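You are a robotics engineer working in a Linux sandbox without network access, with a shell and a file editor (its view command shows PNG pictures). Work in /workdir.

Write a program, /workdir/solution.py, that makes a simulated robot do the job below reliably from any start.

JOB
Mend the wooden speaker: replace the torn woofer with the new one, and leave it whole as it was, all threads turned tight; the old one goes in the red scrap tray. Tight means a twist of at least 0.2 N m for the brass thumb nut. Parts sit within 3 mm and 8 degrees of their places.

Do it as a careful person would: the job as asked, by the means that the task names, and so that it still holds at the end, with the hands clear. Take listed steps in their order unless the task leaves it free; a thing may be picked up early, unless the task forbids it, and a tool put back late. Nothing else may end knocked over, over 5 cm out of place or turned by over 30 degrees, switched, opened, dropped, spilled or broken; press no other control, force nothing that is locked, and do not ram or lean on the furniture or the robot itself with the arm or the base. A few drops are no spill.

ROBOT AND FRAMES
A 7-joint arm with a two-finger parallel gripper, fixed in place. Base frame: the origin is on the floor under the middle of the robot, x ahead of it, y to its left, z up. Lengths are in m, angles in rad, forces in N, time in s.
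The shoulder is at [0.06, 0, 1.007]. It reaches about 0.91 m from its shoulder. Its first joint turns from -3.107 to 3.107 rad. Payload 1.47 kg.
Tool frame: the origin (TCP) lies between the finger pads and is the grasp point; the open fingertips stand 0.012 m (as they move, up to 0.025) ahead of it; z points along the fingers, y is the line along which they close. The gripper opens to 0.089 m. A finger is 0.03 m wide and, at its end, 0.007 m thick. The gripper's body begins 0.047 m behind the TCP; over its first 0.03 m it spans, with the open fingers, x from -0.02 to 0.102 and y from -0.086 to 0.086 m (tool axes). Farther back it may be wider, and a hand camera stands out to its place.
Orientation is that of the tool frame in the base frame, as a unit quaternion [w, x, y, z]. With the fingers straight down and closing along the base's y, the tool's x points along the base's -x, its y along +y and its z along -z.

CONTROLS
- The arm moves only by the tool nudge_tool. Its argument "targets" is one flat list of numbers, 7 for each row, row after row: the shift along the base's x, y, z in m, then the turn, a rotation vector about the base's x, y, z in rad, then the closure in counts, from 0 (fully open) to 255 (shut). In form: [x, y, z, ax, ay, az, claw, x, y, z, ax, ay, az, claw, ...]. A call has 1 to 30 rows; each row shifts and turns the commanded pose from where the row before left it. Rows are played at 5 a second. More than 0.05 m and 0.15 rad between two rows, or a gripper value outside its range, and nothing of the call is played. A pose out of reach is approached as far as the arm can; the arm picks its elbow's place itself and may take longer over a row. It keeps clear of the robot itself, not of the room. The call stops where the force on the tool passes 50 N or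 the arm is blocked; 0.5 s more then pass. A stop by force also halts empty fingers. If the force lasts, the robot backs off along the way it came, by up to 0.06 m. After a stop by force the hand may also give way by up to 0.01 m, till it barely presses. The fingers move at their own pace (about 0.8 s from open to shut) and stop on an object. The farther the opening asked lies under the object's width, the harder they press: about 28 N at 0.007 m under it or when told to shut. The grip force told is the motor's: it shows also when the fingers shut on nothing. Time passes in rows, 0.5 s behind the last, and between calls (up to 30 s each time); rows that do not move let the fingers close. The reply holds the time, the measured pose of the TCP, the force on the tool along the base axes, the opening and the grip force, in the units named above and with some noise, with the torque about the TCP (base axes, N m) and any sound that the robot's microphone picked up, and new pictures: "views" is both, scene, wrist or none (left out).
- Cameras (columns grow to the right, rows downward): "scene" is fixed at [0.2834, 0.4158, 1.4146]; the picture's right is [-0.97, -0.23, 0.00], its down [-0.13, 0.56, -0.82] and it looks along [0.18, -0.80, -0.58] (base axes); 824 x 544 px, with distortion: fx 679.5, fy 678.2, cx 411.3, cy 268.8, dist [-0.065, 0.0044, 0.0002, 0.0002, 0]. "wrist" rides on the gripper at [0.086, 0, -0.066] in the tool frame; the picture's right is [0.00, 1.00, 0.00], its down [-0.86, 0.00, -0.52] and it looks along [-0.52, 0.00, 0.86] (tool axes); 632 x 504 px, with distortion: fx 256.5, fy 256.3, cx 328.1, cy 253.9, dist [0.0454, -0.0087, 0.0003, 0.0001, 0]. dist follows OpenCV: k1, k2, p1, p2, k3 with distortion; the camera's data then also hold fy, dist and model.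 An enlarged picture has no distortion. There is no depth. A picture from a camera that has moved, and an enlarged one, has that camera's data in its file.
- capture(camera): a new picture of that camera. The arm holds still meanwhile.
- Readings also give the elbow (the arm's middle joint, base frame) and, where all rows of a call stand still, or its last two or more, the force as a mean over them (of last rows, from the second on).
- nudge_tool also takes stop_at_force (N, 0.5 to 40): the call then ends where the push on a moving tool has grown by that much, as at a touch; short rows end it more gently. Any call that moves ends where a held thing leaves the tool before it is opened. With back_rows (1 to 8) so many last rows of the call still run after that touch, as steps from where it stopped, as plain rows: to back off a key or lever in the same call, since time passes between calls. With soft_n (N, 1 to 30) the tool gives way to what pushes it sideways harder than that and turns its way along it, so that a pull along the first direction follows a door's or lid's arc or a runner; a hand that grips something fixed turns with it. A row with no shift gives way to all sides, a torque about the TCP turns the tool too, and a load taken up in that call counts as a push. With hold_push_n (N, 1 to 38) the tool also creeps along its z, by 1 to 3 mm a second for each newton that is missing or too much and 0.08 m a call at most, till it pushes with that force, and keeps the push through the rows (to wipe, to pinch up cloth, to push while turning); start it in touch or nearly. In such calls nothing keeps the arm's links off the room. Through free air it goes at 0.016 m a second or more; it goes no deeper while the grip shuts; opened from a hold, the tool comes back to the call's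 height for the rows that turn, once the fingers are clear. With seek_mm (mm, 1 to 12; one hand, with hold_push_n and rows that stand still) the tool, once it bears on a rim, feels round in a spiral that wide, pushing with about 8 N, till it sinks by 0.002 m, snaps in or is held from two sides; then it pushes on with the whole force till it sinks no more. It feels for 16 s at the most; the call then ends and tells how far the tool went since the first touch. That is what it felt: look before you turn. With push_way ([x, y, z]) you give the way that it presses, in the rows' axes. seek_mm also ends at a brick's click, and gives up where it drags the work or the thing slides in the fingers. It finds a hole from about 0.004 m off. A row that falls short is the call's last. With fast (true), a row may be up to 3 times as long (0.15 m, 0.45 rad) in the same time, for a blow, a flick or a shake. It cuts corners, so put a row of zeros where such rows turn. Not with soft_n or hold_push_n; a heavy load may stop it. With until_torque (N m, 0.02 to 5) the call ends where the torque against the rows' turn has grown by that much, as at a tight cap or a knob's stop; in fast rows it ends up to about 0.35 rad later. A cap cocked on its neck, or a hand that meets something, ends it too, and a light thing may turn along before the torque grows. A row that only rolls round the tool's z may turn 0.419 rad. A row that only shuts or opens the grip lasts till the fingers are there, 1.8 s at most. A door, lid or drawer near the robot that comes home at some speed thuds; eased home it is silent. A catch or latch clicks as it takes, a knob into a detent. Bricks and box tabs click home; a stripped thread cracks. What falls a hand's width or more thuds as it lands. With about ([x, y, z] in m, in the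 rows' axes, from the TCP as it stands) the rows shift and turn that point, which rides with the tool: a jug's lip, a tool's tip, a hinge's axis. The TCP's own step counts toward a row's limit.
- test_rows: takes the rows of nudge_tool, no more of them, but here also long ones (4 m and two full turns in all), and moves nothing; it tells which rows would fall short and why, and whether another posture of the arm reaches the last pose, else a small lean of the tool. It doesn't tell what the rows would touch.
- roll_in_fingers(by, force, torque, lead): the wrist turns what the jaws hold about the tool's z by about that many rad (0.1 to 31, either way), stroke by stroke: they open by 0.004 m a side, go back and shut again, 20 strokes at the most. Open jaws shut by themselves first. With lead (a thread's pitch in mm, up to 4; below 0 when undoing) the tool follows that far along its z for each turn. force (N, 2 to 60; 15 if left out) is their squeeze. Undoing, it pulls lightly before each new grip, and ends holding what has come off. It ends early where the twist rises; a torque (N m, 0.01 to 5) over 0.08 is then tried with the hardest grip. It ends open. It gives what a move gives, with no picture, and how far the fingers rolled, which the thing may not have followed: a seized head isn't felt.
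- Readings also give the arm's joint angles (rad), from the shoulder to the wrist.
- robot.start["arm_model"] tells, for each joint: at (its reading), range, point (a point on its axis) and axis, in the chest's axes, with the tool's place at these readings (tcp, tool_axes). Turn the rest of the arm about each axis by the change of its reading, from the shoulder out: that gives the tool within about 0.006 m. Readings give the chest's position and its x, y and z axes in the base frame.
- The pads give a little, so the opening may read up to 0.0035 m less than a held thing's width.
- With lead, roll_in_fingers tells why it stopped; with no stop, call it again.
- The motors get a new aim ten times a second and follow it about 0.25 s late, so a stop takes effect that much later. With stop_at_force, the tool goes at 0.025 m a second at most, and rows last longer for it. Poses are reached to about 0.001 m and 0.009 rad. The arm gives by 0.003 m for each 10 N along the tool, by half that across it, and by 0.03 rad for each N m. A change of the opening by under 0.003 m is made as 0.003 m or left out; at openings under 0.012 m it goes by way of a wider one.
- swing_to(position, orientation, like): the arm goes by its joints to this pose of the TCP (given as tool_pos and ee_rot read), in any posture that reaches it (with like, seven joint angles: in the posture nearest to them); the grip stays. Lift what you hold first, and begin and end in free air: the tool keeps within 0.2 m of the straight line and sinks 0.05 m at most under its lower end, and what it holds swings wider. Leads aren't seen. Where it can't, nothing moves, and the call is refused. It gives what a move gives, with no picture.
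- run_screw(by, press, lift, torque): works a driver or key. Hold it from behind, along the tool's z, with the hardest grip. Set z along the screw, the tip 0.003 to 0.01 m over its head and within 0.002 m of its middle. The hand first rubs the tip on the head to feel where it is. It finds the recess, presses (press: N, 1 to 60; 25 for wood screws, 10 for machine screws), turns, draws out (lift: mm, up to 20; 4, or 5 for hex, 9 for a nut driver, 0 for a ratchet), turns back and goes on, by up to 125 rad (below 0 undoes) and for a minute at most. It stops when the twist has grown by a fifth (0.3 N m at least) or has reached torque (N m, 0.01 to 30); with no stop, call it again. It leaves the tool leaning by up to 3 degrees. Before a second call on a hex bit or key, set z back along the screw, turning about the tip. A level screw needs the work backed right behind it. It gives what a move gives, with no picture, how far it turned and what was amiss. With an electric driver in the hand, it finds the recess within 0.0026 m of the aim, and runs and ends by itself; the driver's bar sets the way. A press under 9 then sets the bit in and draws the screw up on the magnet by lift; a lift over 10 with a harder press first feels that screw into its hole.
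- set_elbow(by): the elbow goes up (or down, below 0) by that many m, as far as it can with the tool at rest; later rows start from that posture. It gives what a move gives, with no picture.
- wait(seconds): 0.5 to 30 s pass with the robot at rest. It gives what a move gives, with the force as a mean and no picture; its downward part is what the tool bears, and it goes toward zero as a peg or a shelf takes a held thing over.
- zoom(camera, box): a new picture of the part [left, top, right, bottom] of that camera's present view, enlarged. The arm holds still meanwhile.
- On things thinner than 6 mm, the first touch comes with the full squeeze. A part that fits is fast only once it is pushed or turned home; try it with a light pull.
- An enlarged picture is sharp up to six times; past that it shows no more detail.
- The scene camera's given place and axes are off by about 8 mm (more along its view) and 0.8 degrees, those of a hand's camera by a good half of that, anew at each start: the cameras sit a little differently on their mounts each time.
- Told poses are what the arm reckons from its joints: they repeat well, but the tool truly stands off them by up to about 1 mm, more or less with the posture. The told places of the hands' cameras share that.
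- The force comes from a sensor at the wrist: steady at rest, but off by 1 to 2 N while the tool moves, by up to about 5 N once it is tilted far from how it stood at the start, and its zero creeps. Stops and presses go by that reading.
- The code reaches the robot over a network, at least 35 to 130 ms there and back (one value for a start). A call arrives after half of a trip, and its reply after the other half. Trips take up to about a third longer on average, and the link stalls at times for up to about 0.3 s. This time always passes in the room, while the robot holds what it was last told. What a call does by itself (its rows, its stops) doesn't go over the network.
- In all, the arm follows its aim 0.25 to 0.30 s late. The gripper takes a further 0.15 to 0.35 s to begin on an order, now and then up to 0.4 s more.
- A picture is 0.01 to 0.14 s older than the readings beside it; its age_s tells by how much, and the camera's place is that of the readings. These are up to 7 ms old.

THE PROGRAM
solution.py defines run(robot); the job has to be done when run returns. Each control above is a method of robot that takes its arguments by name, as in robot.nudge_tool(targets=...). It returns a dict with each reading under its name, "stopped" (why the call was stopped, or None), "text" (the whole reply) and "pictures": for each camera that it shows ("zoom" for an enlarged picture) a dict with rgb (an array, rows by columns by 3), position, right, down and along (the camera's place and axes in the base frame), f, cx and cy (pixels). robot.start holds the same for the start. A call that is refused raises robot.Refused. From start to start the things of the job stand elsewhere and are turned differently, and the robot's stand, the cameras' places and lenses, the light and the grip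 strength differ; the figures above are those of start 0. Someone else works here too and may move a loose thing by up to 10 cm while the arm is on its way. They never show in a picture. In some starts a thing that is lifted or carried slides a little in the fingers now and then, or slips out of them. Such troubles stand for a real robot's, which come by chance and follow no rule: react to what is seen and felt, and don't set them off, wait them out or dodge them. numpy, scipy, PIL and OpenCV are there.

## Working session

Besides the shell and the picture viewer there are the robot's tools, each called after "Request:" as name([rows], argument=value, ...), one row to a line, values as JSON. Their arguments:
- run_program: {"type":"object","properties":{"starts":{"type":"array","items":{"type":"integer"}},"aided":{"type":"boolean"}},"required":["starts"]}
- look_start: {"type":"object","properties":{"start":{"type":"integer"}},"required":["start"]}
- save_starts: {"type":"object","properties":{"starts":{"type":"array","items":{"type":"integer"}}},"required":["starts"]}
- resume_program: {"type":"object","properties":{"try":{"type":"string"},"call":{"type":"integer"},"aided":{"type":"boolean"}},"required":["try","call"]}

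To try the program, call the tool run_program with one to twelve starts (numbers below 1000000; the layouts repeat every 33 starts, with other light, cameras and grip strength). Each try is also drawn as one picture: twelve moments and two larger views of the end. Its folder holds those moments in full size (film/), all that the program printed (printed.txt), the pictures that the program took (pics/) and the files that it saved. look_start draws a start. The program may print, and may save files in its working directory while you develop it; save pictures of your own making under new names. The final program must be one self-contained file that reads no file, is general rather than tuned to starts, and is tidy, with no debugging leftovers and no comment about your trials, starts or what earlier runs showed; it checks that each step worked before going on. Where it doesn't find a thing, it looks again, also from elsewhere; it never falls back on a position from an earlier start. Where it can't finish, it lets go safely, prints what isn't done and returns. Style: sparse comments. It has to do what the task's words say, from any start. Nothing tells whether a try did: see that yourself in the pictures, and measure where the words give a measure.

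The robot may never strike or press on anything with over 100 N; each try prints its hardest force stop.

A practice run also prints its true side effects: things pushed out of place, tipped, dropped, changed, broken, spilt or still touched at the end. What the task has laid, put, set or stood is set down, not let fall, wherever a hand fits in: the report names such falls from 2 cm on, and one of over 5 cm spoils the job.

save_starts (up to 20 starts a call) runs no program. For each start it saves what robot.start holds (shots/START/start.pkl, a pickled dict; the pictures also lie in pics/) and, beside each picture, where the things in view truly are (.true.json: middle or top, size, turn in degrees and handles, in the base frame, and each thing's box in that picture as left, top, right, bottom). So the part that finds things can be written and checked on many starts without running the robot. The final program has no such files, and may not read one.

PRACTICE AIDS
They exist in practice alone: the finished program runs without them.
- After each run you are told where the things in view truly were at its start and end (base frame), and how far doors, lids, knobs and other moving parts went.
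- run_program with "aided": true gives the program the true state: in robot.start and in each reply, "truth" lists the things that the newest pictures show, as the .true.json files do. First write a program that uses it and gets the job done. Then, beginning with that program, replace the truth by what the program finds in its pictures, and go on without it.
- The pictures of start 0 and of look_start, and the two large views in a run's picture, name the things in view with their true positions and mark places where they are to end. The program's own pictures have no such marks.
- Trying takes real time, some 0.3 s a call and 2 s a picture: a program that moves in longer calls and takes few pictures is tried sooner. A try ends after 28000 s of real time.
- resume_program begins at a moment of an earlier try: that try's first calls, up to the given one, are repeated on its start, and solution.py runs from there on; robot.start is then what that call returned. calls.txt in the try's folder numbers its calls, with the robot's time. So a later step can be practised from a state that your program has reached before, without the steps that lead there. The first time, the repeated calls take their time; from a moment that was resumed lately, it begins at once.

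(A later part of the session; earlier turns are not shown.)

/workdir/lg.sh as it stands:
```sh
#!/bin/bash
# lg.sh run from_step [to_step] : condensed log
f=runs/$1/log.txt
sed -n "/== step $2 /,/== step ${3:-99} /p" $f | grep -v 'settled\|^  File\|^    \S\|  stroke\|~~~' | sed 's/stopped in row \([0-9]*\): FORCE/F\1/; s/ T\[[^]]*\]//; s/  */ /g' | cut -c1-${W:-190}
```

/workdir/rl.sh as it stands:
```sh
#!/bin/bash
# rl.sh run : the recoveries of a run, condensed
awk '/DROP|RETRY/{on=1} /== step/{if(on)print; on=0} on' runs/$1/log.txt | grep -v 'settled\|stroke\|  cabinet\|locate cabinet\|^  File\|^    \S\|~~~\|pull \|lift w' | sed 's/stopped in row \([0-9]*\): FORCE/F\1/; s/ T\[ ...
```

Request:
run_program(starts=[116,40,41,42,43,45,46,47,48,49,51,52], aided=true)

```text
start 116: the program ran to its end; ended at 1315 s after 673 calls; force stops 0; side effects: none; picture: runs/028_start116/film.png
truly, at the start (base frame, m): speaker cabinet middle [0.461, 0.43, 0.796], turned -5.0 degrees; woofer middle [0.54, 0.638, 0.774], turned 126.0 degrees; clamp ring middle [0.425, 0.433, 0.832], turned -5.0 degrees; brass thumb nut middle [0.419, 0.364, 0.845], turned -5.0 degrees; brass thumb nut middle [0.431, 0.501, 0.845], turned -5.0 degrees; red terminal cap middle [0.501, 0.408, 0.836], turned -5.0 degrees; black terminal cap middle [0.504, 0.444, 0.836], turned -5.0 degrees; wire guard middle [0.461, 0.43, 0.852], turned -5.0 degrees; torn woofer middle [0.441, 0.431, 0.806], turned -5.0 degrees; scrap tray top [0.195, 0.56, 0.744], turned 0.0 degrees; red scrap tray middle [0.195, 0.56, 0.755], turned 0.0 degrees
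truly, at the end (base frame, m): speaker cabinet middle [0.46, 0.429, 0.796], turned -5.0 degrees; woofer middle [0.441, 0.431, 0.806], turned -5.0 degrees; clamp ring middle [0.424, 0.432, 0.832], turned 175.0 degrees; brass thumb nut middle [0.418, 0.363, 0.845], turned -30.0 degrees; black terminal cap middle [0.668, 0.293, 0.748], turned -131.0 degrees; wire guard middle [-0.001, 0.59, 0.768], turned 90.0 degrees; torn woofer middle [0.195, 0.56, 0.778], turned 0.0 degrees; mesh head middle [0.925, 0.527, 0.771], turned 0.0 degrees
the hand was stopped on its way; trying again
the hand was stopped on its way; trying again
the hand was stopped on its way; trying again
the black cap did not come down where it should; trying again
the black cap did not come down where it should; trying again
FAILED Unfinished('there is no room to put the black cap down')

start 40: the program ran to its end; ended at 1549 s after 789 calls; force stops 0; side effects: none; picture: runs/028_start40/film.png
truly, at the start (base frame, m): speaker cabinet middle [0.606, 0.048, 0.796], turned -44.0 degrees; woofer middle [0.831, 0.188, 0.774], turned 43.0 degrees; clamp ring middle [0.581, 0.073, 0.832], turned -44.0 degrees; brass thumb nut middle [0.532, 0.024, 0.845], turned -44.0 degrees; brass thumb nut middle [0.629, 0.122, 0.845], turned -44.0 degrees; red terminal cap middle [0.624, 0.006, 0.836], turned -44.0 degrees; black terminal cap middle [0.649, 0.031, 0.836], turned -44.0 degrees; wire guard middle [0.606, 0.048, 0.852], turned -44.0 degrees; torn woofer middle [0.592, 0.061, 0.806], turned -44.0 degrees; scrap tray top [0.64, 0.293, 0.744], turned -45.0 degrees
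truly, at the end (base frame, m): speaker cabinet middle [0.606, 0.048, 0.796], turned -44.0 degrees; woofer middle [0.593, 0.062, 0.806], turned -44.0 degrees; clamp ring middle [0.581, 0.073, 0.832], turned -44.0 degrees; brass thumb nut middle [0.532, 0.024, 0.845], turned -65.0 degrees; brass thumb nut middle [0.629, 0.122, 0.845], turned 77.0 degrees; red terminal cap middle [0.624, 0.006, 0.836], turned -100.0 degrees; black terminal cap middle [0.649, 0.031, 0.836], turned -49.0 degrees; wire guard middle [0.606, 0.048, 0.852], turned -44.0 degrees; torn woofer middle [0.64, 0.292, 0.778], turned -45.0 degrees; scrap tray top [0.639, 0.292, 0.744], turned -45.0 degrees; red scrap tray middle [0.639, 0.292, 0.755], turned -45.0 degrees
the hand was stopped on its way; trying again
the hand was stopped on its way; trying again
the red cap is not where it was; trying again
the hand was stopped on its way; trying again
the fingers met something over the red cap; trying again
done

start 41: the program ran to its end; ended at 1392 s after 787 calls; force stops 0; side effects: none; picture: runs/028_start41/film.png
truly, at the start (base frame, m): speaker cabinet middle [0.674, 0.044, 0.796], turned -42.0 degrees; woofer middle [0.918, 0.083, 0.774], turned 162.0 degrees; clamp ring middle [0.647, 0.067, 0.832], turned -42.0 degrees; brass thumb nut middle [0.602, 0.016, 0.845], turned -42.0 degrees; brass thumb nut middle [0.693, 0.119, 0.845], turned -42.0 degrees; red terminal cap middle [0.694, 0.002, 0.836], turned -42.0 degrees; black terminal cap middle [0.718, 0.029, 0.836], turned -42.0 degrees; wire guard middle [0.674, 0.044, 0.852], turned -42.0 degrees; torn woofer middle [0.66, 0.056, 0.806], turned -42.0 degrees; scrap tray top [0.64, 0.364, 0.744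], turned -45.0 degrees
truly, at the end (base frame, m): speaker cabinet middle [0.674, 0.044, 0.796], turned -42.0 degrees; woofer middle [0.659, 0.057, 0.806], turned -42.0 degrees; clamp ring middle [0.595, 0.152, 0.804], turned 50.0 degrees; brass thumb nut middle [0.114, 0.62, 0.747], turned -19.0 degrees; brass thumb nut middle [0.421, 0.265, 0.747], turned -13.0 degrees; red terminal cap middle [0.711, 0.23, 0.749], turned -40.0 degrees; black terminal cap middle [0.321, 0.295, 0.749], turned 40.0 degrees; wire guard middle [0.4, 0.46, 0.768], turned 40.0 degrees; torn woofer middle [0.64, 0.364, 0.778], turned -45.0 degrees; speaker leaflet middle [0.979, 0.396, 0.873], turned -65.0 degrees; red scrap tray middle [0.64, 0.364, 0.755], turned -45.0 degrees
the hand was stopped on its way; trying again
the hand was stopped on its way; trying again
the hand was stopped on its way; trying again
FAILED Unfinished('the clamp ring was not found')

start 42: the program ran to its end; ended at 1621 s after 808 calls; force stops 0; side effects: none; picture: runs/028_start42/film.png
truly, at the start (base frame, m): speaker cabinet middle [0.617, 0.042, 0.796], turned -44.0 degrees; woofer middle [0.861, 0.12, 0.774], turned 58.0 degrees; clamp ring middle [0.591, 0.068, 0.832], turned -44.0 degrees; brass thumb nut middle [0.543, 0.018, 0.845], turned -44.0 degrees; brass thumb nut middle [0.639, 0.117, 0.845], turned -44.0 degrees; red terminal cap middle [0.634, 0.0, 0.836], turned -44.0 degrees; black terminal cap middle [0.659, 0.026, 0.836], turned -44.0 degrees; wire guard middle [0.617, 0.042, 0.852], turned -44.0 degrees; torn woofer middle [0.603, 0.056, 0.806], turned -44.0 degrees; scrap tray top [0.64, 0.293, 0.744], turned -45.0 degrees
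truly, at the end (base frame, m): speaker cabinet middle [0.616, 0.042, 0.796], turned -45.0 degrees; woofer middle [0.603, 0.056, 0.806], turned -44.0 degrees; clamp ring middle [0.59, 0.067, 0.832], turned -45.0 degrees; brass thumb nut middle [0.542, 0.018, 0.845], turned -84.0 degrees; brass thumb nut middle [0.639, 0.117, 0.845], turned -48.0 degrees; red terminal cap middle [0.634, 0.0, 0.836], turned 151.0 degrees; black terminal cap middle [0.659, 0.026, 0.836], turned 46.0 degrees; wire guard middle [0.616, 0.042, 0.852], turned -45.0 degrees; torn woofer middle [0.639, 0.294, 0.778], turned -48.0 degrees; scrap tray top [0.64, 0.293, 0.744], turned -45.0 degrees; red scrap tray middle [0.64, 0.293, 0.755], turned -45.0 degrees
the hand was stopped on its way; trying again
the hand was stopped on its way; trying again
the hand was stopped on its way; trying again
the wire guard is not where it was; trying again
done

start 43: the program ran to its end; ended at 569 s after 286 calls; force stops 0; side effects: none; picture: runs/028_start43/film.png
truly, at the start (base frame, m): speaker cabinet middle [0.584, 0.2, 0.796], turned -51.0 degrees; woofer middle [0.792, 0.057, 0.774], turned 173.0 degrees; clamp ring middle [0.562, 0.228, 0.832], turned -51.0 degrees; brass thumb nut middle [0.508, 0.185, 0.845], turned -51.0 degrees; brass thumb nut middle [0.616, 0.271, 0.845], turned -51.0 degrees; red terminal cap middle [0.597, 0.156, 0.836], turned -51.0 degrees; black terminal cap middle [0.625, 0.178, 0.836], turned -51.0 degrees; wire guard middle [0.584, 0.2, 0.852], turned -51.0 degrees; torn woofer middle [0.572, 0.215, 0.806], turned -51.0 degrees; scrap tray top [0.604, 0.47, 0.744], turned -45.0 degrees
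truly, at the end (base frame, m): speaker cabinet middle [0.584, 0.2, 0.796], turned -51.0 degrees; woofer middle [0.773, 0.056, 0.774], turned 173.0 degrees; clamp ring middle [0.185, 0.665, 0.746], turned 40.0 degrees; brass thumb nut middle [0.424, 0.302, 0.747], turned 8.0 degrees; brass thumb nut middle [0.74, -0.046, 0.747], turned -90.0 degrees; red terminal cap middle [0.205, 0.47, 0.749], turned 40.0 degrees; black terminal cap middle [0.156, 0.515, 0.749], turned 40.0 degrees; wire guard middle [0.351, 0.554, 0.768], turned 40.0 degrees; torn woofer middle [0.605, 0.47, 0.778], turned -45.0 degrees; scrap tray top [0.604, 0.47, 0.744], turned -45.0 degrees; body sleeve middle [1.032, 0.0, 0.775], turned -45.0 degrees; mesh head middle [1.097, -0.069, 0.771], turned -45.0 degrees; cream knob middle [1.124, 0.021, 0.748], turned -45.0 degrees
the hand was stopped on its way; trying again
FAILED Unfinished('there is no room to put the new woofer down')

start 45: the program ran to its end; ended at 1529 s after 841 calls; force stops 0; side effects: none; picture: runs/028_start45/film.png
truly, at the start (base frame, m): speaker cabinet middle [0.563, 0.103, 0.796], turned -52.0 degrees; woofer middle [0.895, -0.003, 0.774], turned 39.0 degrees; clamp ring middle [0.541, 0.131, 0.832], turned -52.0 degrees; brass thumb nut middle [0.486, 0.089, 0.845], turned -52.0 degrees; brass thumb nut middle [0.596, 0.173, 0.845], turned -52.0 degrees; red terminal cap middle [0.574, 0.059, 0.836], turned -52.0 degrees; black terminal cap middle [0.603, 0.08, 0.836], turned -52.0 degrees; wire guard middle [0.563, 0.103, 0.852], turned -52.0 degrees; torn woofer middle [0.551, 0.118, 0.806], turned -52.0 degrees; scrap tray top [0.64, 0.294, 0.744], turned -45.0 degrees
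truly, at the end (base frame, m): speaker cabinet middle [0.563, 0.103, 0.796], turned -52.0 degrees; woofer middle [0.895, -0.003, 0.774], turned 39.0 degrees; clamp ring middle [0.541, 0.131, 0.832], turned -52.0 degrees; brass thumb nut middle [0.486, 0.089, 0.845], turned -52.0 degrees; brass thumb nut middle [0.596, 0.173, 0.845], turned -52.0 degrees; red terminal cap middle [0.595, 0.225, 0.749], turned -120.0 degrees; black terminal cap middle [0.603, 0.08, 0.836], turned -52.0 degrees; wire guard middle [0.395, 0.386, 0.768], turned 40.0 degrees; torn woofer middle [0.551, 0.118, 0.806], turned -52.0 degrees; scrap tray top [0.64, 0.293, 0.744], turned -45.0 degrees; red scrap tray middle [0.64, 0.293, 0.755], turned -45.0 degrees
the hand was stopped on its way; trying again
the hand was stopped on its way; trying again
the fingers met something over the red cap; trying again
the fingers met something over the red cap; trying again
the fingers met something over the red cap; trying again
FAILED Unfinished('the red cap was not found')

start 46: the program ran to its end; ended at 1505 s after 792 calls; force stops 0; side effects: none; picture: runs/028_start46/film.png
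truly, at the start (base frame, m): speaker cabinet middle [0.612, 0.009, 0.796], turned -30.0 degrees; woofer middle [0.824, 0.148, 0.774], turned -180.0 degrees; clamp ring middle [0.581, 0.027, 0.832], turned -30.0 degrees; brass thumb nut middle [0.546, -0.033, 0.845], turned -30.0 degrees; brass thumb nut middle [0.616, 0.087, 0.845], turned -30.0 degrees; red terminal cap middle [0.639, -0.028, 0.836], turned -30.0 degrees; black terminal cap middle [0.658, 0.003, 0.836], turned -30.0 degrees; wire guard middle [0.612, 0.009, 0.852], turned -30.0 degrees; torn woofer middle [0.595, 0.019, 0.806], turned -30.0 degrees; scrap tray top [0.534, 0.329, 0.744], turned -45.0 degrees; red scrap tray middle [0.534, 0.329, 0.755], turned -45.0 degrees
truly, at the end (base frame, m): speaker cabinet middle [0.612, 0.009, 0.796], turned -30.0 degrees; woofer middle [0.596, 0.019, 0.806], turned -30.0 degrees; clamp ring middle [0.581, 0.027, 0.832], turned -30.0 degrees; brass thumb nut middle [0.546, -0.033, 0.845], turned -93.0 degrees; brass thumb nut middle [0.615, 0.087, 0.845], turned -33.0 degrees; red terminal cap middle [0.639, -0.028, 0.836], turned 121.0 degrees; black terminal cap middle [0.657, 0.003, 0.836], turned -43.0 degrees; wire guard middle [0.612, 0.009, 0.852], turned -30.0 degrees; torn woofer middle [0.534, 0.329, 0.778], turned -44.0 degrees; red scrap tray middle [0.534, 0.329, 0.755], turned -45.0 degrees; body sleeve middle [0.962, -0.141, 0.775], turned -45.0 degrees
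the hand was stopped on its way; trying again
the hand was stopped on its way; trying again
the hand was stopped on its way; trying again
done

start 47: the program ran to its end; ended at 1479 s after 739 calls; force stops 0; side effects: none; picture: runs/028_start47/film.png
truly, at the start (base frame, m): speaker cabinet middle [0.61, 0.124, 0.796], turned -57.0 degrees; woofer middle [0.83, 0.24, 0.774], turned -16.0 degrees; clamp ring middle [0.591, 0.154, 0.832], turned -57.0 degrees; brass thumb nut middle [0.533, 0.117, 0.845], turned -57.0 degrees; brass thumb nut middle [0.649, 0.192, 0.845], turned -57.0 degrees; red terminal cap middle [0.618, 0.079, 0.836], turned -57.0 degrees; black terminal cap middle [0.648, 0.098, 0.836], turned -57.0 degrees; wire guard middle [0.61, 0.124, 0.852], turned -57.0 degrees; torn woofer middle [0.6, 0.14, 0.806], turned -57.0 degrees; scrap tray top [0.569, 0.435, 0.744], turned -45.0 degrees
truly, at the end (base frame, m): speaker cabinet middle [0.61, 0.124, 0.796], turned -57.0 degrees; woofer middle [0.6, 0.14, 0.806], turned -57.0 degrees; clamp ring middle [0.59, 0.154, 0.832], turned -57.0 degrees; brass thumb nut middle [0.532, 0.116, 0.845], turned -166.0 degrees; brass thumb nut middle [0.648, 0.191, 0.845], turned 112.0 degrees; red terminal cap middle [0.617, 0.079, 0.836], turned -70.0 degrees; black terminal cap middle [0.648, 0.098, 0.836], turned -69.0 degrees; wire guard middle [0.61, 0.124, 0.852], turned -57.0 degrees; torn woofer middle [0.57, 0.436, 0.778], turned -45.0 degrees; scrap tray top [0.569, 0.435, 0.744], turned -45.0 degrees; red scrap tray middle [0.569, 0.435, 0.755], turned -45.0 degrees
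the hand was stopped on its way; trying again
the hand was stopped on its way; trying again
the hand was stopped on its way; trying again
done

start 48: the program ran to its end; ended at 2619 s after 1310 calls; force stops 0; side effects: none; picture: runs/028_start48/film.png
truly, at the start (base frame, m): speaker cabinet middle [0.66, -0.021, 0.796], turned -38.0 degrees; woofer middle [0.842, 0.152, 0.774], turned -138.0 degrees; clamp ring middle [0.631, 0.001, 0.832], turned -38.0 degrees; brass thumb nut middle [0.589, -0.053, 0.845], turned -38.0 degrees; brass thumb nut middle [0.674, 0.056, 0.845], turned -38.0 degrees; red terminal cap middle [0.682, -0.061, 0.836], turned -38.0 degrees; black terminal cap middle [0.704, -0.033, 0.836], turned -38.0 degrees; wire guard middle [0.66, -0.021, 0.852], turned -38.0 degrees; torn woofer middle [0.644, -0.009, 0.806], turned -38.0 degrees; scrap tray top [0.64, 0.294, 0.744], turned -45.0 degrees
truly, at the end (base frame, m): speaker cabinet middle [0.659, -0.021, 0.796], turned -38.0 degrees; woofer middle [0.644, -0.009, 0.806], turned -38.0 degrees; clamp ring middle [0.631, 0.002, 0.832], turned -38.0 degrees; brass thumb nut middle [0.588, -0.053, 0.845], turned -109.0 degrees; brass thumb nut middle [0.673, 0.056, 0.845], turned -53.0 degrees; red terminal cap middle [0.681, -0.061, 0.836], turned 46.0 degrees; black terminal cap middle [0.703, -0.033, 0.836], turned 166.0 degrees; wire guard middle [0.659, -0.021, 0.852], turned -38.0 degrees; torn woofer middle [0.64, 0.294, 0.778], turned -44.0 degrees; scrap tray top [0.64, 0.294, 0.744], turned -45.0 degrees; red scrap tray middle [0.64, 0.294, 0.755], turned -45.0 degrees
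the hand was stopped on its way; trying again
the fingers met something over the black cap; trying again
the fingers met something over the black cap; trying again
the fingers met something over the black cap; trying again
the black cap does not stay upright; trying again
the hand was stopped on its way; trying again
the new woofer did not come along; trying again
the thumb nut is not where it was; trying again
the hand was stopped on its way; trying again
the red cap is not where it was; trying again
done

start 49: the program ran to its end; ended at 1420 s after 720 calls; force stops 0; side effects: none; picture: runs/028_start49/film.png
truly, at the start (base frame, m): speaker cabinet middle [0.706, -0.045, 0.796], turned -27.0 degrees; woofer middle [0.802, 0.131, 0.774], turned 133.0 degrees; clamp ring middle [0.674, -0.029, 0.832], turned -27.0 degrees; brass thumb nut middle [0.643, -0.091, 0.845], turned -27.0 degrees; brass thumb nut middle [0.705, 0.033, 0.845], turned -27.0 degrees; red terminal cap middle [0.736, -0.08, 0.836], turned -27.0 degrees; black terminal cap middle [0.752, -0.048, 0.836], turned -27.0 degrees; wire guard middle [0.706, -0.045, 0.852], turned -27.0 degrees; torn woofer middle [0.689, -0.036, 0.806], turned -27.0 degrees; scrap tray top [0.64, 0.294, 0.744], turned -45.0 degrees
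truly, at the end (base frame, m): speaker cabinet middle [0.706, -0.045, 0.796], turned -27.0 degrees; woofer middle [0.689, -0.036, 0.806], turned -27.0 degrees; clamp ring middle [0.674, -0.029, 0.832], turned -27.0 degrees; brass thumb nut middle [0.643, -0.091, 0.845], turned -41.0 degrees; brass thumb nut middle [0.705, 0.032, 0.845], turned 100.0 degrees; red terminal cap middle [0.735, -0.08, 0.836], turned -99.0 degrees; black terminal cap middle [0.752, -0.048, 0.836], turned 10.0 degrees; wire guard middle [0.706, -0.045, 0.852], turned -27.0 degrees; torn woofer middle [0.64, 0.293, 0.778], turned -45.0 degrees; red scrap tray middle [0.64, 0.294, 0.755], turned -45.0 degrees; body sleeve middle [1.068, -0.177, 0.775], turned -45.0 degrees
the hand was stopped on its way; trying again
the hand was stopped on its way; trying again
the hand was stopped on its way; trying again
done

start 51: the program ran to its end; ended at 1478 s after 806 calls; force stops 0; side effects: none; picture: runs/028_start51/film.png
truly, at the start (base frame, m): speaker cabinet middle [0.729, -0.025, 0.796], turned -18.0 degrees; woofer middle [0.894, 0.101, 0.774], turned -42.0 degrees; clamp ring middle [0.695, -0.014, 0.832], turned -18.0 degrees; brass thumb nut middle [0.673, -0.079, 0.845], turned -18.0 degrees; brass thumb nut middle [0.716, 0.052, 0.845], turned -18.0 degrees; red terminal cap middle [0.763, -0.055, 0.836], turned -18.0 degrees; black terminal cap middle [0.774, -0.021, 0.836], turned -18.0 degrees; wire guard middle [0.729, -0.025, 0.852], turned -18.0 degrees; torn woofer middle [0.71, -0.019, 0.806], turned -18.0 degrees; scrap tray top [0.605, 0.329, 0.744], turned -45.0 degrees
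truly, at the end (base frame, m): speaker cabinet middle [0.728, -0.024, 0.796], turned -18.0 degrees; woofer middle [0.71, -0.018, 0.806], turned -18.0 degrees; clamp ring middle [0.694, -0.014, 0.832], turned -17.0 degrees; brass thumb nut middle [0.673, -0.079, 0.845], turned -56.0 degrees; brass thumb nut middle [0.714, 0.052, 0.845], turned 161.0 degrees; red terminal cap middle [0.763, -0.054, 0.836], turned -12.0 degrees; black terminal cap middle [0.773, -0.02, 0.836], turned 32.0 degrees; wire guard middle [0.728, -0.024, 0.852], turned -18.0 degrees; torn woofer middle [0.605, 0.329, 0.778], turned -45.0 degrees; scrap tray top [0.605, 0.329, 0.744], turned -45.0 degrees
the hand was stopped on its way; trying again
the hand was stopped on its way; trying again
the thumb nut does not go into its place; trying again
the hand was stopped on its way; trying again
done

start 52: the program ran to its end; ended at 1470 s after 750 calls; force stops 0; side effects: none; picture: runs/028_start52/film.png
truly, at the start (base frame, m): speaker cabinet middle [0.681, -0.012, 0.796], turned -40.0 degrees; woofer middle [0.861, 0.093, 0.774], turned 77.0 degrees; clamp ring middle [0.653, 0.012, 0.832], turned -40.0 degrees; brass thumb nut middle [0.609, -0.041, 0.845], turned -40.0 degrees; brass thumb nut middle [0.698, 0.064, 0.845], turned -40.0 degrees; red terminal cap middle [0.702, -0.053, 0.836], turned -40.0 degrees; black terminal cap middle [0.725, -0.025, 0.836], turned -40.0 degrees; wire guard middle [0.681, -0.012, 0.852], turned -40.0 degrees; torn woofer middle [0.666, 0.001, 0.806], turned -40.0 degrees; scrap tray top [0.64, 0.294, 0.744], turned -45.0 degrees
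truly, at the end (base frame, m): speaker cabinet middle [0.681, -0.012, 0.796], turned -40.0 degrees; woofer middle [0.666, 0.001, 0.806], turned -40.0 degrees; clamp ring middle [0.653, 0.011, 0.832], turned -41.0 degrees; brass thumb nut middle [0.609, -0.042, 0.845], turned 72.0 degrees; brass thumb nut middle [0.698, 0.064, 0.845], turned 179.0 degrees; red terminal cap middle [0.701, -0.053, 0.836], turned 129.0 degrees; black terminal cap middle [0.725, -0.025, 0.836], turned -48.0 degrees; wire guard middle [0.681, -0.012, 0.852], turned -40.0 degrees; torn woofer middle [0.638, 0.291, 0.778], turned -45.0 degrees; red scrap tray middle [0.64, 0.294, 0.755], turned -45.0 degrees
the hand was stopped on its way; trying again
the hand was stopped on its way; trying again
the thumb nut is not where it was; trying again
the hand was stopped on its way; trying again
done
```

```bash
cd /workdir; for r in 116 43; do echo "#### $r"; W=190 ./rl.sh 028_start$r | tail -42; done
```

```text
#### 116
 222 442 examine clamp ring [37.33 42.39 84.49] (0.3756 0.4224 0.8328 y178.3 t12.0) 0.98 0.87 te [-0.54 0.06 0.31] tilt 12
 222 442 sought 0.87
 222 442 odd grip (0.3161 0.4266 0.8493 y87.3 t12.0) lean 0.00 left 0.00 w 0.0160 cost 2.5 [0.]
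 226 458 grasp clamp ring [-0.27 0.07 -0.27 mm | -0.1 -0.2 -0.1 deg] 0.21 w0.0156 F[0.1 0.3 0.5] j7 -0.17 
 227 461 aside clamp ring (0.2350 0.3500 0.7400 y10.0 t0.0) (0.1804 0.3401 0.7678 y100.1 t0.2) -0.52
 230 472 hold clamp ring [0.35 0.24 0.31 mm | -0.1 -0.2 0.3 deg] 0.7 0.39 te [-0.12 -0.34 -0.46] tilt 0
 232 478 lower 3.5 [ 0.39 0.41 -0. ] w0.0156 F[-0.2 -0.4 0.3] j7 -0.46 F6
 237 484 locate clamp ring (0.2355 0.3499 0.7397 y9.4 t0.0) 0.86 [0.45 -0.22 -0.31 mm | 0.0 -0.0 -0.6 deg] te [-0.49 0.14 0.31] tilt 0
 238 484 == step 7 scrap torn woofer
 344 656 DROP clamp ring 7 20 [23.66 38.13 90.04]
 344 656 RETRY the hand was stopped on its way w0.0000 F[-0.3 -0.1 0.7] j7 -0.55 
 358 672 examine clamp ring [29.18 38.63 75.2 ] (0.1933 0.3696 0.7395 y4.3 t0.5) 1.0 0.89 te [0.68 0.37 0.49] tilt 0
 367 688 examine clamp ring [19.33 36.97 75.15] (0.1937 0.3699 0.7397 y-175.8 t0.1) 1.0 0.91 te [0.28 0.13 0.29] tilt 0
 367 688 sought 0.91
 374 701 locate clamp ring (0.1939 0.3705 0.7400 y4.3 t0.0) 0.87 [0.22 0.60 0.04 mm | 0.0 -0.0 0.1 deg] te [ 0.11 -0.49 -0.04] tilt 0
 379 713 last look clamp ring [0.27 0.24 0.12 mm | -0.0 -0.0 0.0 deg] 0.78 te [ 0.36 -0.23 -0.12] tilt 0
 381 717 grasp clamp ring [-0.17 0.07 0.10 mm | 0.5 0.0 0.2 deg] 0.0 w0.0156 F[0. 0. 0.4] j7 2.82 
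 387 728 hold clamp ring [0.15 -0.08 -0.17 mm | -0.0 0.1 -0.2 deg] 0.7 0.69 te [-0.14 0.08 -0.05] tilt 0
 391 735 lower 4 [-0.12 0.28 0.09] w0.0156 F[0.1 0.2 0.2] j7 -0.31 F7
 392 736 lower 5 [-0.12 0.28 -0.01] w0.0156 F[-0.1 -0.1 0.9] j7 -0.31 F4
 395 739 inspect clamp ring [-0.13 0.01 -0.04 mm | -0.1 -0.1 0.2 deg] 0.79 0.4 te [-0.58 -0.7 0.04] tilt 0
 395 739 == step 10 put_on nut
 587 1142 DROP black cap 15 29 [57.35 35.43 89.74]
 587 1142 RETRY the hand was stopped on its way w0.0000 F[0. 0.3 0.1] j7 0.18 
 601 1159 examine black cap [57.69 35.58 83.1 ] (0.5706 0.3452 0.8183 y-114.3 t59.7) 0.5 0.23 te [104. -4.15 -74.33] tilt 180
 623 1199 try [64.5 33.5 74. ] 0.94
 632 1211 examine black cap [64.5 33.5 74.9] (0.6664 0.3415 0.7593 y151.9 t5.6) -1.0 0.71 te [-1.05 1.2 -0.32] tilt 180
 641 1229 examine black cap [66.7 34.09 75.03] (0.6661 0.3417 0.7584 y-161.8 t3.1) -1.0 0.73 te [0.25 0.77 0.55] tilt 180
 641 1229 sought 0.88
 641 1229 odd grip (0.6634 0.3227 0.7711 y-100.1 t30.7) lean 2.56 left 1.41 w 0.0160 cost 6.4 [0.]
 649 1252 grasp black cap [-0.61 0.37 -0.19 mm | 0.1 -0.0 -0.1 deg] 0.54 w0.0156 F[-0.1 0.1 0.2] j7 1.55 
 650 1255 aside black cap (0.3750 0.6100 0.7400 y-10.0 t0.0) (0.3525 0.6140 0.7649 y-10.0 t65.9) 1.3
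 655 1272 lower 3.5 [ 0.31 0.54 22.42] w0.0156 F[ 0. -0.3 0.8] j7 2.20 F9 J[ 1.55 1.11 -0.2 1.18 -1.06 1.25 2.2 ]
 655 1272 RETRY the black cap did not come down where it should w0.0156 F[ 0. -0.3 0.8] j7 2.20 F9 J[ 1.55 1.11 -0.2 1.18 -1.06 1.25 2.2 ]
 656 1274 aside black cap (0.6950 0.2650 0.7400 y-50.0 t0.0) (0.6803 0.2825 0.7649 y-50.0 t65.9) 1.3
 661 1290 hold black cap [2.48 0.21 -6.25 mm | -0.0 7.5 0.0 deg] 0.27 0.11 te [-2.03 1.8 5.25] tilt 83
 666 1296 lower 3.5 [ 3.34 -2.43 43.47] w0.0156 F[ 2. -0.1 0.8] j7 2.22 F2 J[ 0.9 1.13 -0.23 1.16 -1.1 1.32 2.22]
 666 1296 RETRY the black cap did not come down where it should w0.0156 F[ 2. -0.1 0.8] j7 2.22 F2 J[ 0.9 1.13 -0.23 1.16 -1.1 1.32 2.22]
 667 1298 Traceback (most recent call last):
<run_path>.Unfinished: there is no room to put the black cap down

 670 1310 lower 4 [ 0.2 0.2 41.8] w0.0156 F[ 0.3 0. -0.1] j7 2.21 F23 J[ 0.91 1.13 -0.25 1.15 -1.1 1.33 2.21]
#### 43
 182 388 DROP nut 10 28 [40.18 32.55 89.37]
 182 388 RETRY the hand was stopped on its way w0.0000 F[-0.1 -0.1 0. ] j7 1.06 
 196 404 examine nut [40.15 32.59 74.98] (0.4248 0.3024 0.7394 y88.3 t0.5) 1.0 0.65 te [-0.81 -0.37 0.6 ] tilt 0
 205 422 examine nut [42.48 30.23 74.91] (0.4244 0.3025 0.7398 y-173.2 t1.9) 1.0 0.65 te [-0.54 -0.34 0.18] tilt 0
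 205 422 sought 0.65
 208 432 locate nut (0.4245 0.3021 0.7391 y0.0 t0.0) 0.85 [0.37 -0.15 -0.87 mm | 0.0 -0.0 62.0 deg] te [-0.47 -0.15 0.87] tilt 0
 209 432 == step 6 take_off clamp ring
```

```bash
cd /workdir && grep 'spot ' runs/028_start43/log.txt | cut -c1-120; ./lg.sh 028_start43 8 | cut -c1-170; for r in 41 45; do echo "#### $r"; W=190 ./rl.sh 028_start$r | tail -48; done
```

```text
  26    57 spot wire guard (0.3500 0.5550 0.7400 y40.0 t0.0) 0.02
  26    57 spot clamp ring (0.1850 0.6650 0.7400 y40.0 t0.0) 0.02
  26    57 spot new woofer (0.4350 0.3550 0.7400 y-140.0 t0.0) 0.02
  26    57 spot thumb nut (0.7400 -0.0450 0.7400 y-90.0 t0.0) 0.02
  26    57 spot thumb nut (0.2600 0.4100 0.7400 y40.0 t0.0) 0.02
  26    57 spot red cap (0.2050 0.4700 0.7400 y40.0 t0.0) 0.02
  26    57 spot black cap (0.1550 0.5200 0.7400 y50.0 t0.0) 0.02
 259 516 == step 8 put_on new woofer
 262 520 locate cabinet (0.5847 0.2005 0.7398 y-51.1 t0.0) 0.76 [-0.18 -0.23 -0.25 mm | 0.0 -0.0 0.0 deg] true-est [-0.65 -0.47 -0.25] yaw 0.1 tilt 0
 262 520 cabinet [-0.19 -0.15 -0.07 mm | 0.0 -0.0 0.1 deg]
 266 524 locate new woofer (0.8088 0.0554 0.7401 y172.9 t0.0) 0.84 [0.34 1.21 0.14 mm | 0.0 -0.0 -1.0 deg] true-est [-0.45 -0.43 -0.64] yaw 0.1 tilt 0
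 270 530 last look new woofer [0.24 -0.29 -0.05 mm | -0.0 0.0 0.1 deg] 0.76 true-est [-0.25 -0.73 -0.45] yaw 0.0 tilt 0
 276 537 grasp new woofer [0.83 0.02 -0.47 mm | 0.1 0.0 0.0 deg] 0.15 w0.0221 F[ 0.2 -0.4 0.6] j7 -0.10 
 277 539 lift w0.0221 F[-0.4 0.3 -4. ] j7 -0.10 
 278 540 Traceback (most recent call last):
<run_path>.Unfinished: there is no room to put the new woofer down

 283 564 lower 4 [0.3 0.4 2.3] w0.0221 F[-0.2 0.2 -1.9] j7 -0.10 F6
#### 41
 469 862 examine clamp ring [64.32 7.29 80.74] (0.6443 0.0692 0.7989 y-40.6 t14.5) 0.97 0.24 te [-48.36 81.65 -0.7 ] tilt 90
 491 906 try [60. 15. 74.] 0.77
 500 917 examine clamp ring [60. 15. 75.2] (0.6545 0.0674 0.8069 y-40.9 t7.7) 0.99 0.27 te [-60.13 85.16 -8.85] tilt 90
 511 937 examine clamp ring [65.57 6.63 81.88] (0.6446 0.0711 0.8009 y137.5 t13.8) 0.97 0.23 te [-48.96 79.62 -2.68] tilt 90
 511 937 try [55.5 30.5 74. ] 0.61
 521 952 examine clamp ring [55.5 30.5 75.2] (0.6221 0.3742 0.7714 y-86.5 t15.2) 0.97 0.31 te [ -25.56 -221.75 26.8 ] tilt 90
 533 971 examine clamp ring [61.91 37.33 78.3 ] (0.6257 0.3805 0.7755 y-1.7 t10.8) 0.98 0.27 te [ -29.88 -229.31 22.61] tilt 90
 533 971 try [44. 25. 74.] 0.53
 542 986 examine clamp ring [44. 25. 75.2] (0.3761 0.3941 0.7577 y26.0 t25.7) 0.9 0.16 te [ 221.29 -243.12 40.9 ] tilt 90
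 542 986 try [48.5 8.5 74. ] 0.41
 551 1003 examine clamp ring [48.5 8.5 75.2] (0.3829 0.2138 0.7442 y-59.1 t22.2) 0.93 0.12 te [214.13 -62.76 54.28] tilt 90
 551 1003 try [63.5 3.5 74. ] 0.3
 562 1021 examine clamp ring [63.5 3.5 81.8] (0.6479 0.0730 0.8023 y-43.6 t13.0) 0.97 0.21 te [-51.87 78.1 -4.19] tilt 90
 572 1038 examine clamp ring [64.58 7.48 81.4 ] (0.6438 0.0689 0.7987 y-39.9 t14.3) 0.97 0.25 te [-47.83 82. -0.52] tilt 90
 572 1038 try [75. 9.5 74. ] 0.3
 581 1052 examine clamp ring [75. 9.5 75.2] (0.6412 0.0670 0.7972 y60.1 t20.6) 0.94 0.24 te [-45.55 82.98 1.2 ] tilt 90
 592 1070 examine clamp ring [63.98 7.1 80.84] (0.6459 0.0713 0.7986 y-34.1 t14.8) 0.97 0.22 te [-50.04 79.4 -0.39] tilt 90
 592 1070 try [64. -8. 74.] 0.3
 604 1087 examine clamp ring [64. -8. 75.2] (0.6459 0.0707 0.8531 y-84.8 t36.9) 0.8 0.22 te [-52.54 84.49 -53.86] tilt 90
 615 1104 examine clamp ring [64.92 6.43 86.27] (0.6365 0.0709 0.8288 y151.0 t21.9) 0.93 0.21 te [-42.99 82.81 -30.39] tilt 90
 615 1104 try [68. 28. 74.] 0.3
 627 1122 examine clamp ring [68. 28. 78.2] (0.6240 0.3837 0.7815 y30.9 t7.8) 0.99 0.33 te [ -28.29 -231.38 16.52] tilt 90
 638 1139 examine clamp ring [62.26 38.3 79.34] (0.6230 0.3771 0.7749 y-175.6 t10.3) 0.98 0.28 te [ -26.89 -225.22 23.19] tilt 90
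 638 1139 try [76.5 -4. 74. ] 0.3
 649 1157 examine clamp ring [76.5 -4. 75.2] (0.6415 0.0738 0.7870 y-120.8 t14.5) 0.97 0.26 te [-46.96 76.75 11.23] tilt 90
 660 1176 examine clamp ring [64.24 7.67 79.86] (0.6436 0.0694 0.7996 y136.8 t13.1) 0.97 0.25 te [-47.59 81.67 -1.45] tilt 90
 660 1176 try [83.5 21. 74. ] 0.3
 671 1193 examine clamp ring [83.5 21. 75.2] (0.9374 0.3213 0.7651 y-155.2 t14.5) 0.97 0.14 te [-343.89 -169.08 33.13] tilt 90
 671 1193 try [86.5 9.5 74. ] 0.3
 683 1213 examine clamp ring [86.5 9.5 75.2] (1.0082 0.2381 0.8001 y-30.5 t56.3) 0.55 0.18 te [-408.17 -86.04 0.58] tilt 90
 683 1213 try [67. 39.5 74. ] 0.3
 693 1231 examine clamp ring [67. 39.5 75.6] (0.6343 0.3720 0.7824 y51.3 t20.0) 0.94 0.3 te [ -39.97 -221.97 16. ] tilt 90
 705 1250 examine clamp ring [63.57 37.59 79.36] (0.6227 0.3728 0.7709 y-144.0 t9.3) 0.99 0.27 te [ -26.73 -220.56 27.16] tilt 90
 705 1250 try [90.5 -2. 74. ] 0.3
 717 1270 examine clamp ring [90.5 -2. 75.2] (1.0479 -0.1157 0.8059 y6.5 t49.0) 0.66 0.18 te [-453.24 263.21 -5.81] tilt 90
 717 1270 try [55.5 42. 74. ] 0.3
 729 1292 examine clamp ring [55.5 42. 75.2] (0.6251 0.3818 0.7746 y92.1 t16.0) 0.96 0.31 te [ -29.06 -231.14 23.64] tilt 90
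 741 1313 examine clamp ring [62.3 38.44 78.61] (0.6231 0.3766 0.7742 y-176.4 t11.8) 0.98 0.28 te [ -26.86 -224.77 23.98] tilt 90
 741 1313 try [44. 40. 74.] 0.3
 751 1329 examine clamp ring [44. 40. 79.32] (0.5891 0.3668 0.7737 y-66.1 t53.6) 0.59 0.21 te [ 9.9 -212.02 26.75] tilt 90
 762 1348 examine clamp ring [58.11 36.13 78.08] (0.6172 0.3688 0.7574 y22.7 t26.5) 0.9 0.22 te [ -19.56 -216.6 41.23] tilt 90
 762 1348 try [98. 9.5 74. ] 0.3
 774 1368 examine clamp ring [98. 9.5 75.2] (0.9784 0.2298 0.7901 y130.6 t71.0) 0.33 0.21 te [-378.34 -75.23 11.98] tilt 90
 786 1387 examine clamp ring [96.83 22.47 79.4 ] (0.9915 0.2396 0.7964 y-37.2 t82.7) 0.13 0.15 te [-390.88 -85.58 6.82] tilt 90
 786 1387 sought 0.31
 786 1387 Traceback (most recent call last):
<run_path>.Unfinished: the clamp ring was not found

#### 45
 583 1056 sought 0.37
 583 1056 odd grip (0.5781 0.0518 0.8467 y-62.2 t43.4) lean 2.36 left 1.21 w 0.0160 cost 17.6 [5.79]
 588 1074 RETRY the fingers met something over the red cap w0.0279 F[0.4 0.9 0.5] j7 0.85 
 600 1090 examine red cap [57.36 5.69 84.7 ] (0.5734 0.0574 0.8260 y141.5 t2.6) -1.0 0.28 te [ 21.83 168.02 -67.01] tilt 0
 609 1106 examine red cap [57.32 5.7 81.7 ] (0.5737 0.0573 0.8266 y-99.9 t2.7) -1.0 0.28 te [ 21.58 168.05 -67.57] tilt 0
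 631 1144 try [57.5 5.5 74. ] 0.7
 640 1156 examine red cap [57.5 5.5 84.7] none False 0.0 
 640 1156 try [61. 5.5 74. ] 0.77
 649 1172 examine red cap [61. 5.5 83.1] (0.5741 0.0576 0.8281 y-146.7 t19.0) -0.95 0.26 te [ 23.18 169.68 -69.63] tilt 0
 658 1192 examine red cap [57.21 5.55 81.96] (0.5734 0.0571 0.8253 y-151.9 t7.8) -0.99 0.27 te [ 22.92 167.48 -66.37] tilt 0
 658 1192 try [58.5 12.5 74. ] 0.66
 667 1207 examine red cap [58.5 12.5 83.1] (0.5888 0.1416 0.8340 y-78.7 t77.8) -0.21 0.22 te [ -3.24 81.08 -82.87] tilt 0
 676 1225 examine red cap [59.73 14.37 83.21] (0.5884 0.1411 0.8341 y81.1 t71.2) -0.32 0.21 te [ -2.54 81.5 -81.86] tilt 0
 676 1225 try [64.5 4.5 74. ] 0.66
 685 1242 examine red cap [64.5 4.5 83.1] (0.6191 0.0224 0.8171 y-146.5 t77.6) -0.21 0.13 te [-30.13 210.3 -65.91] tilt 0
 685 1242 try [64.5 20. 74. ] 0.48
 695 1261 examine red cap [64.5 20. 75.3] (0.5954 0.2243 0.7394 y-173.0 t1.0) 1.0 0.46 te [-0.29 0.85 -0.44] tilt 0
 704 1278 examine red cap [59.53 22.42 74.84] (0.5917 0.2223 0.7400 y9.0 t12.1) 0.98 0.41 te [ 1.52 1.69 -0.82] tilt 0
 704 1278 try [61.5 23.5 74. ] 0.48
 713 1294 examine red cap [61.5 23.5 75.3] (0.5945 0.2237 0.7396 y71.7 t2.0) 1.0 0.42 te [ 0.17 1.15 -0.64] tilt 0
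 722 1312 examine red cap [59.48 22.38 74.86] (0.5917 0.2220 0.7395 y128.3 t12.6) 0.98 0.42 te [ 1.51 1.74 -0.3 ] tilt 0
 722 1312 try [58.5 27.5 74. ] 0.48
 731 1327 examine red cap [58.5 27.5 75.3] (0.5959 0.2248 0.7407 y23.6 t2.3) 1.0 0.41 te [-0.67 0.53 -1.72] tilt 0
 740 1344 examine red cap [59.57 22.45 74.97] (0.5919 0.2218 0.7406 y95.6 t12.6) 0.98 0.39 te [ 1.3 1.89 -1.33] tilt 0
 740 1344 try [54.5 9.5 74. ] 0.3
 749 1361 examine red cap [54.5 9.5 81.5] (0.5859 0.1409 0.8235 y95.6 t84.9) 0.09 0.21 te [ -0.71 82.26 -75.44] tilt 0
 758 1377 examine red cap [59.47 14.26 82.44] (0.5992 0.1396 0.8178 y88.2 t57.1) 0.54 0.16 te [ 4.12 86.65 -74.2 ] tilt 0
 758 1377 try [59. 2. 74.] 0.28
 767 1393 examine red cap [59. 2. 83.3] none False 0.0 
 767 1393 try [57. 31. 74.] 0.48
 777 1412 examine red cap [57. 31. 75.3] (0.5654 0.2657 0.7653 y-13.6 t61.9) -0.47 0.17 te [ 23.5 -47.01 -11.63] tilt 0
 777 1412 try [51.5 2. 74. ] 0.3
 786 1436 examine red cap [51.5 2. 74.9] none False 0.0 
 786 1436 try [62.5 1. 74. ] 0.3
 795 1448 examine red cap [62.5 1. 83.3] none False 0.0 
 795 1448 try [51. 9. 74.] 0.3
 804 1462 examine red cap [51. 9. 84.7] none False 0.0 
 804 1462 try [58.5 -1.5 74. ] 0.3
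 813 1476 examine red cap [58.5 -1.5 83.1] (0.6278 0.0099 0.8098 y-85.4 t69.7) 0.35 0.24 te [-27.09 207.6 -64.27] tilt 0
 822 1490 examine red cap [62.27 1.67 81.29] (0.6313 0.0088 0.8121 y116.9 t74.0) 0.28 0.17 te [-30.56 208.44 -65.87] tilt 0
 822 1490 try [54. -1.5 74. ] 0.3
 831 1510 examine red cap [54. -1.5 74.9] none False 0.0 
 831 1510 try [53.5 13. 74. ] 0.3
 840 1522 examine red cap [53.5 13. 81.5] (0.5749 0.1842 0.8373 y149.2 t84.9) 0.09 0.15 te [ 25.46 49.17 -89.18] tilt 0
 840 1522 sought 0.31
 840 1522 Traceback (most recent call last):
<run_path>.Unfinished: the red cap was not found
```

```bash
cd /workdir && W=170 ./rl.sh 028_start45 | head -36; echo; grep -n DROP runs/028_start41/log.txt; cat show.py
```

```text
 64 120 DROP red cap 13 29 [59.68 24.45 89.7 ]
 64 120 RETRY the hand was stopped on its way w0.0000 F[ 0.5 0.2 -0.1] j7 1.21 
 78 138 examine red cap [59.39 24.74 75.3 ] (0.5949 0.2237 0.7397 y-108.0 t1.1) 1.0 0.46 te [ 0.08 1.16 -0.69] tilt 0
 87 155 examine red cap [59.49 22.38 74.87] (0.5919 0.2218 0.7401 y-48.6 t11.6) 0.98 0.39 te [ 1.45 2.03 -0.87] tilt 0
 105 190 try [60. 25.5 74. ] 0.48
 115 203 examine red cap [60. 25.5 75.3] (0.5953 0.2236 0.7401 y44.4 t1.8) 1.0 0.4 te [-0.15 1.15 -1.1 ] tilt 0
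 124 220 examine red cap [59.52 22.38 74.91] (0.5911 0.2223 0.7408 y153.7 t13.4) 0.97 0.4 te [ 1.83 1.64 -1.58] tilt 0
 124 220 sought 0.43
 124 220 odd grip (0.5954 0.2207 0.7792 y53.0 t32.4) lean 0.76 left 0.00 w 0.0160 cost 99.4 [48.72]
 127 234 RETRY the hand was stopped on its way w0.0275 F[2. 2.2 0.5] j7 -1.28 F5
 139 249 examine red cap [59.3 22.33 74.9 ] (0.5921 0.2225 0.7393 y37.7 t10.2) 0.98 0.41 te [ 1.38 1.68 -0.13] tilt 0
 148 265 examine red cap [59.35 22.32 74.81] (0.5951 0.2241 0.7399 y71.6 t0.3) 1.0 0.55 te [-0.04 0.87 -0.93] tilt 0
 148 265 sought 0.55
 148 265 odd grip (0.6077 0.2310 0.7747 y28.7 t19.6) lean -0.34 left 0.04 w 0.0160 cost 48.2 [23.22]
 152 280 RETRY the fingers met something over the red cap w0.0275 F[ 0. 0. -0.3] j7 0.01 
 164 294 examine red cap [59.51 22.41 74.9 ] (0.5914 0.2223 0.7398 y-110.6 t12.3) 0.98 0.39 te [ 1.74 1.7 -0.54] tilt 0
 173 311 examine red cap [59.31 22.32 74.86] (0.5926 0.2216 0.7401 y-109.7 t11.3) 0.98 0.41 te [ 0.92 2.12 -0.94] tilt 0
 194 348 try [61. 24. 74.] 0.48
 204 362 examine red cap [61. 24. 75.3] (0.5910 0.2197 0.7401 y102.6 t17.9) 0.95 0.37 te [ 1.91 3.03 -0.62] tilt 0
 214 381 examine red cap [59.29 22.17 74.87] (0.5922 0.2225 0.7400 y97.7 t11.4) 0.98 0.41 te [ 1.09 1.62 -0.78] tilt 0
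 214 381 try [58.5 6. 74. ] 0.68
 223 397 examine red cap [58.5 6. 83.1] (0.5713 0.0555 0.8083 y105.3 t13.6) 0.97 0.24 te [ 21.82 168.14 -69.03] tilt 0
 232 414 examine red cap [57.3 5.67 81.71] (0.5729 0.0551 0.8078 y-100.7 t9.2) 0.99 0.18 te [ 21.13 168.58 -68.71] tilt 0
 232 414 try [64. 20.5 74. ] 0.48
 241 428 examine red cap [64. 20.5 75.3] (0.5950 0.2241 0.7393 y131.0 t0.8) 1.0 0.46 te [-0.01 0.79 -0.31] tilt 0
 250 445 examine red cap [59.5 22.42 74.83] (0.5918 0.2221 0.7401 y-84.5 t12.3) 0.98 0.41 te [ 1.38 1.67 -0.87] tilt 0
 250 445 try [58.5 27.5 74. ] 0.48
 259 461 examine red cap [58.5 27.5 75.3] (0.5954 0.2243 0.7398 y166.1 t1.2) 1.0 0.42 te [-0.23 0.81 -0.84] tilt 0
 268 480 examine red cap [59.52 22.42 74.88] (0.5919 0.2219 0.7396 y-21.9 t12.0) 0.98 0.42 te [ 1.42 1.89 -0.38] tilt 0
 268 480 try [57. 31. 74.] 0.48
 278 497 examine red cap [57. 31. 75.3] (0.5646 0.2664 0.7646 y-47.7 t64.4) -0.43 0.15 te [ 24.08 -47.81 -11.29] tilt 0
 278 497 try [59.5 20.5 74. ] 0.3
 287 515 examine red cap [59.5 20.5 74.9] (0.5944 0.2242 0.7392 y100.6 t1.8) 1.0 0.54 te [ 0.26 0.77 -0.15] tilt 0
 296 533 examine red cap [59.47 22.42 74.81] (0.5952 0.2240 0.7399 y100.6 t0.6) 1.0 0.55 te [-0.24 0.87 -0.89] tilt 0
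 296 533 sought 0.5
 296 533 odd grip (0.6044 0.2314 0.7762 y38.6 t13.8) lean -0.24 left 0.00 w 0.0160 cost 47.4 [21.45]

105: 184   382 DROP thumb nut 10 29 [59.68 16.65 89.38]
153: 315   611 DROP torn woofer 4 27 [65.55 11.93 94.39]
209: 442   825 DROP clamp ring 11 18 [58.2  13.38 90.09]
from dv import *
import sys
V=views(sys.argv[1]); want=[int(a) for a in sys.argv[3:]]
ims=[]
for c in want:
    v=min(V,key=lambda v:abs(v.P['call']-c)); im=v.rgb.copy(); cv2.putText(im,str(v.P['call']),(5,25),0,.8,(0,255,0),2); ims.append(im)
    print(v.P['call'],[(x['name'],x.get('centre'),x.get('tilt')) for x in v.P['truth'] or [] if x['name'] in('clamp ring','brass thumb nut','woofer')])
sheet(ims,int(sys.argv[2]))
```

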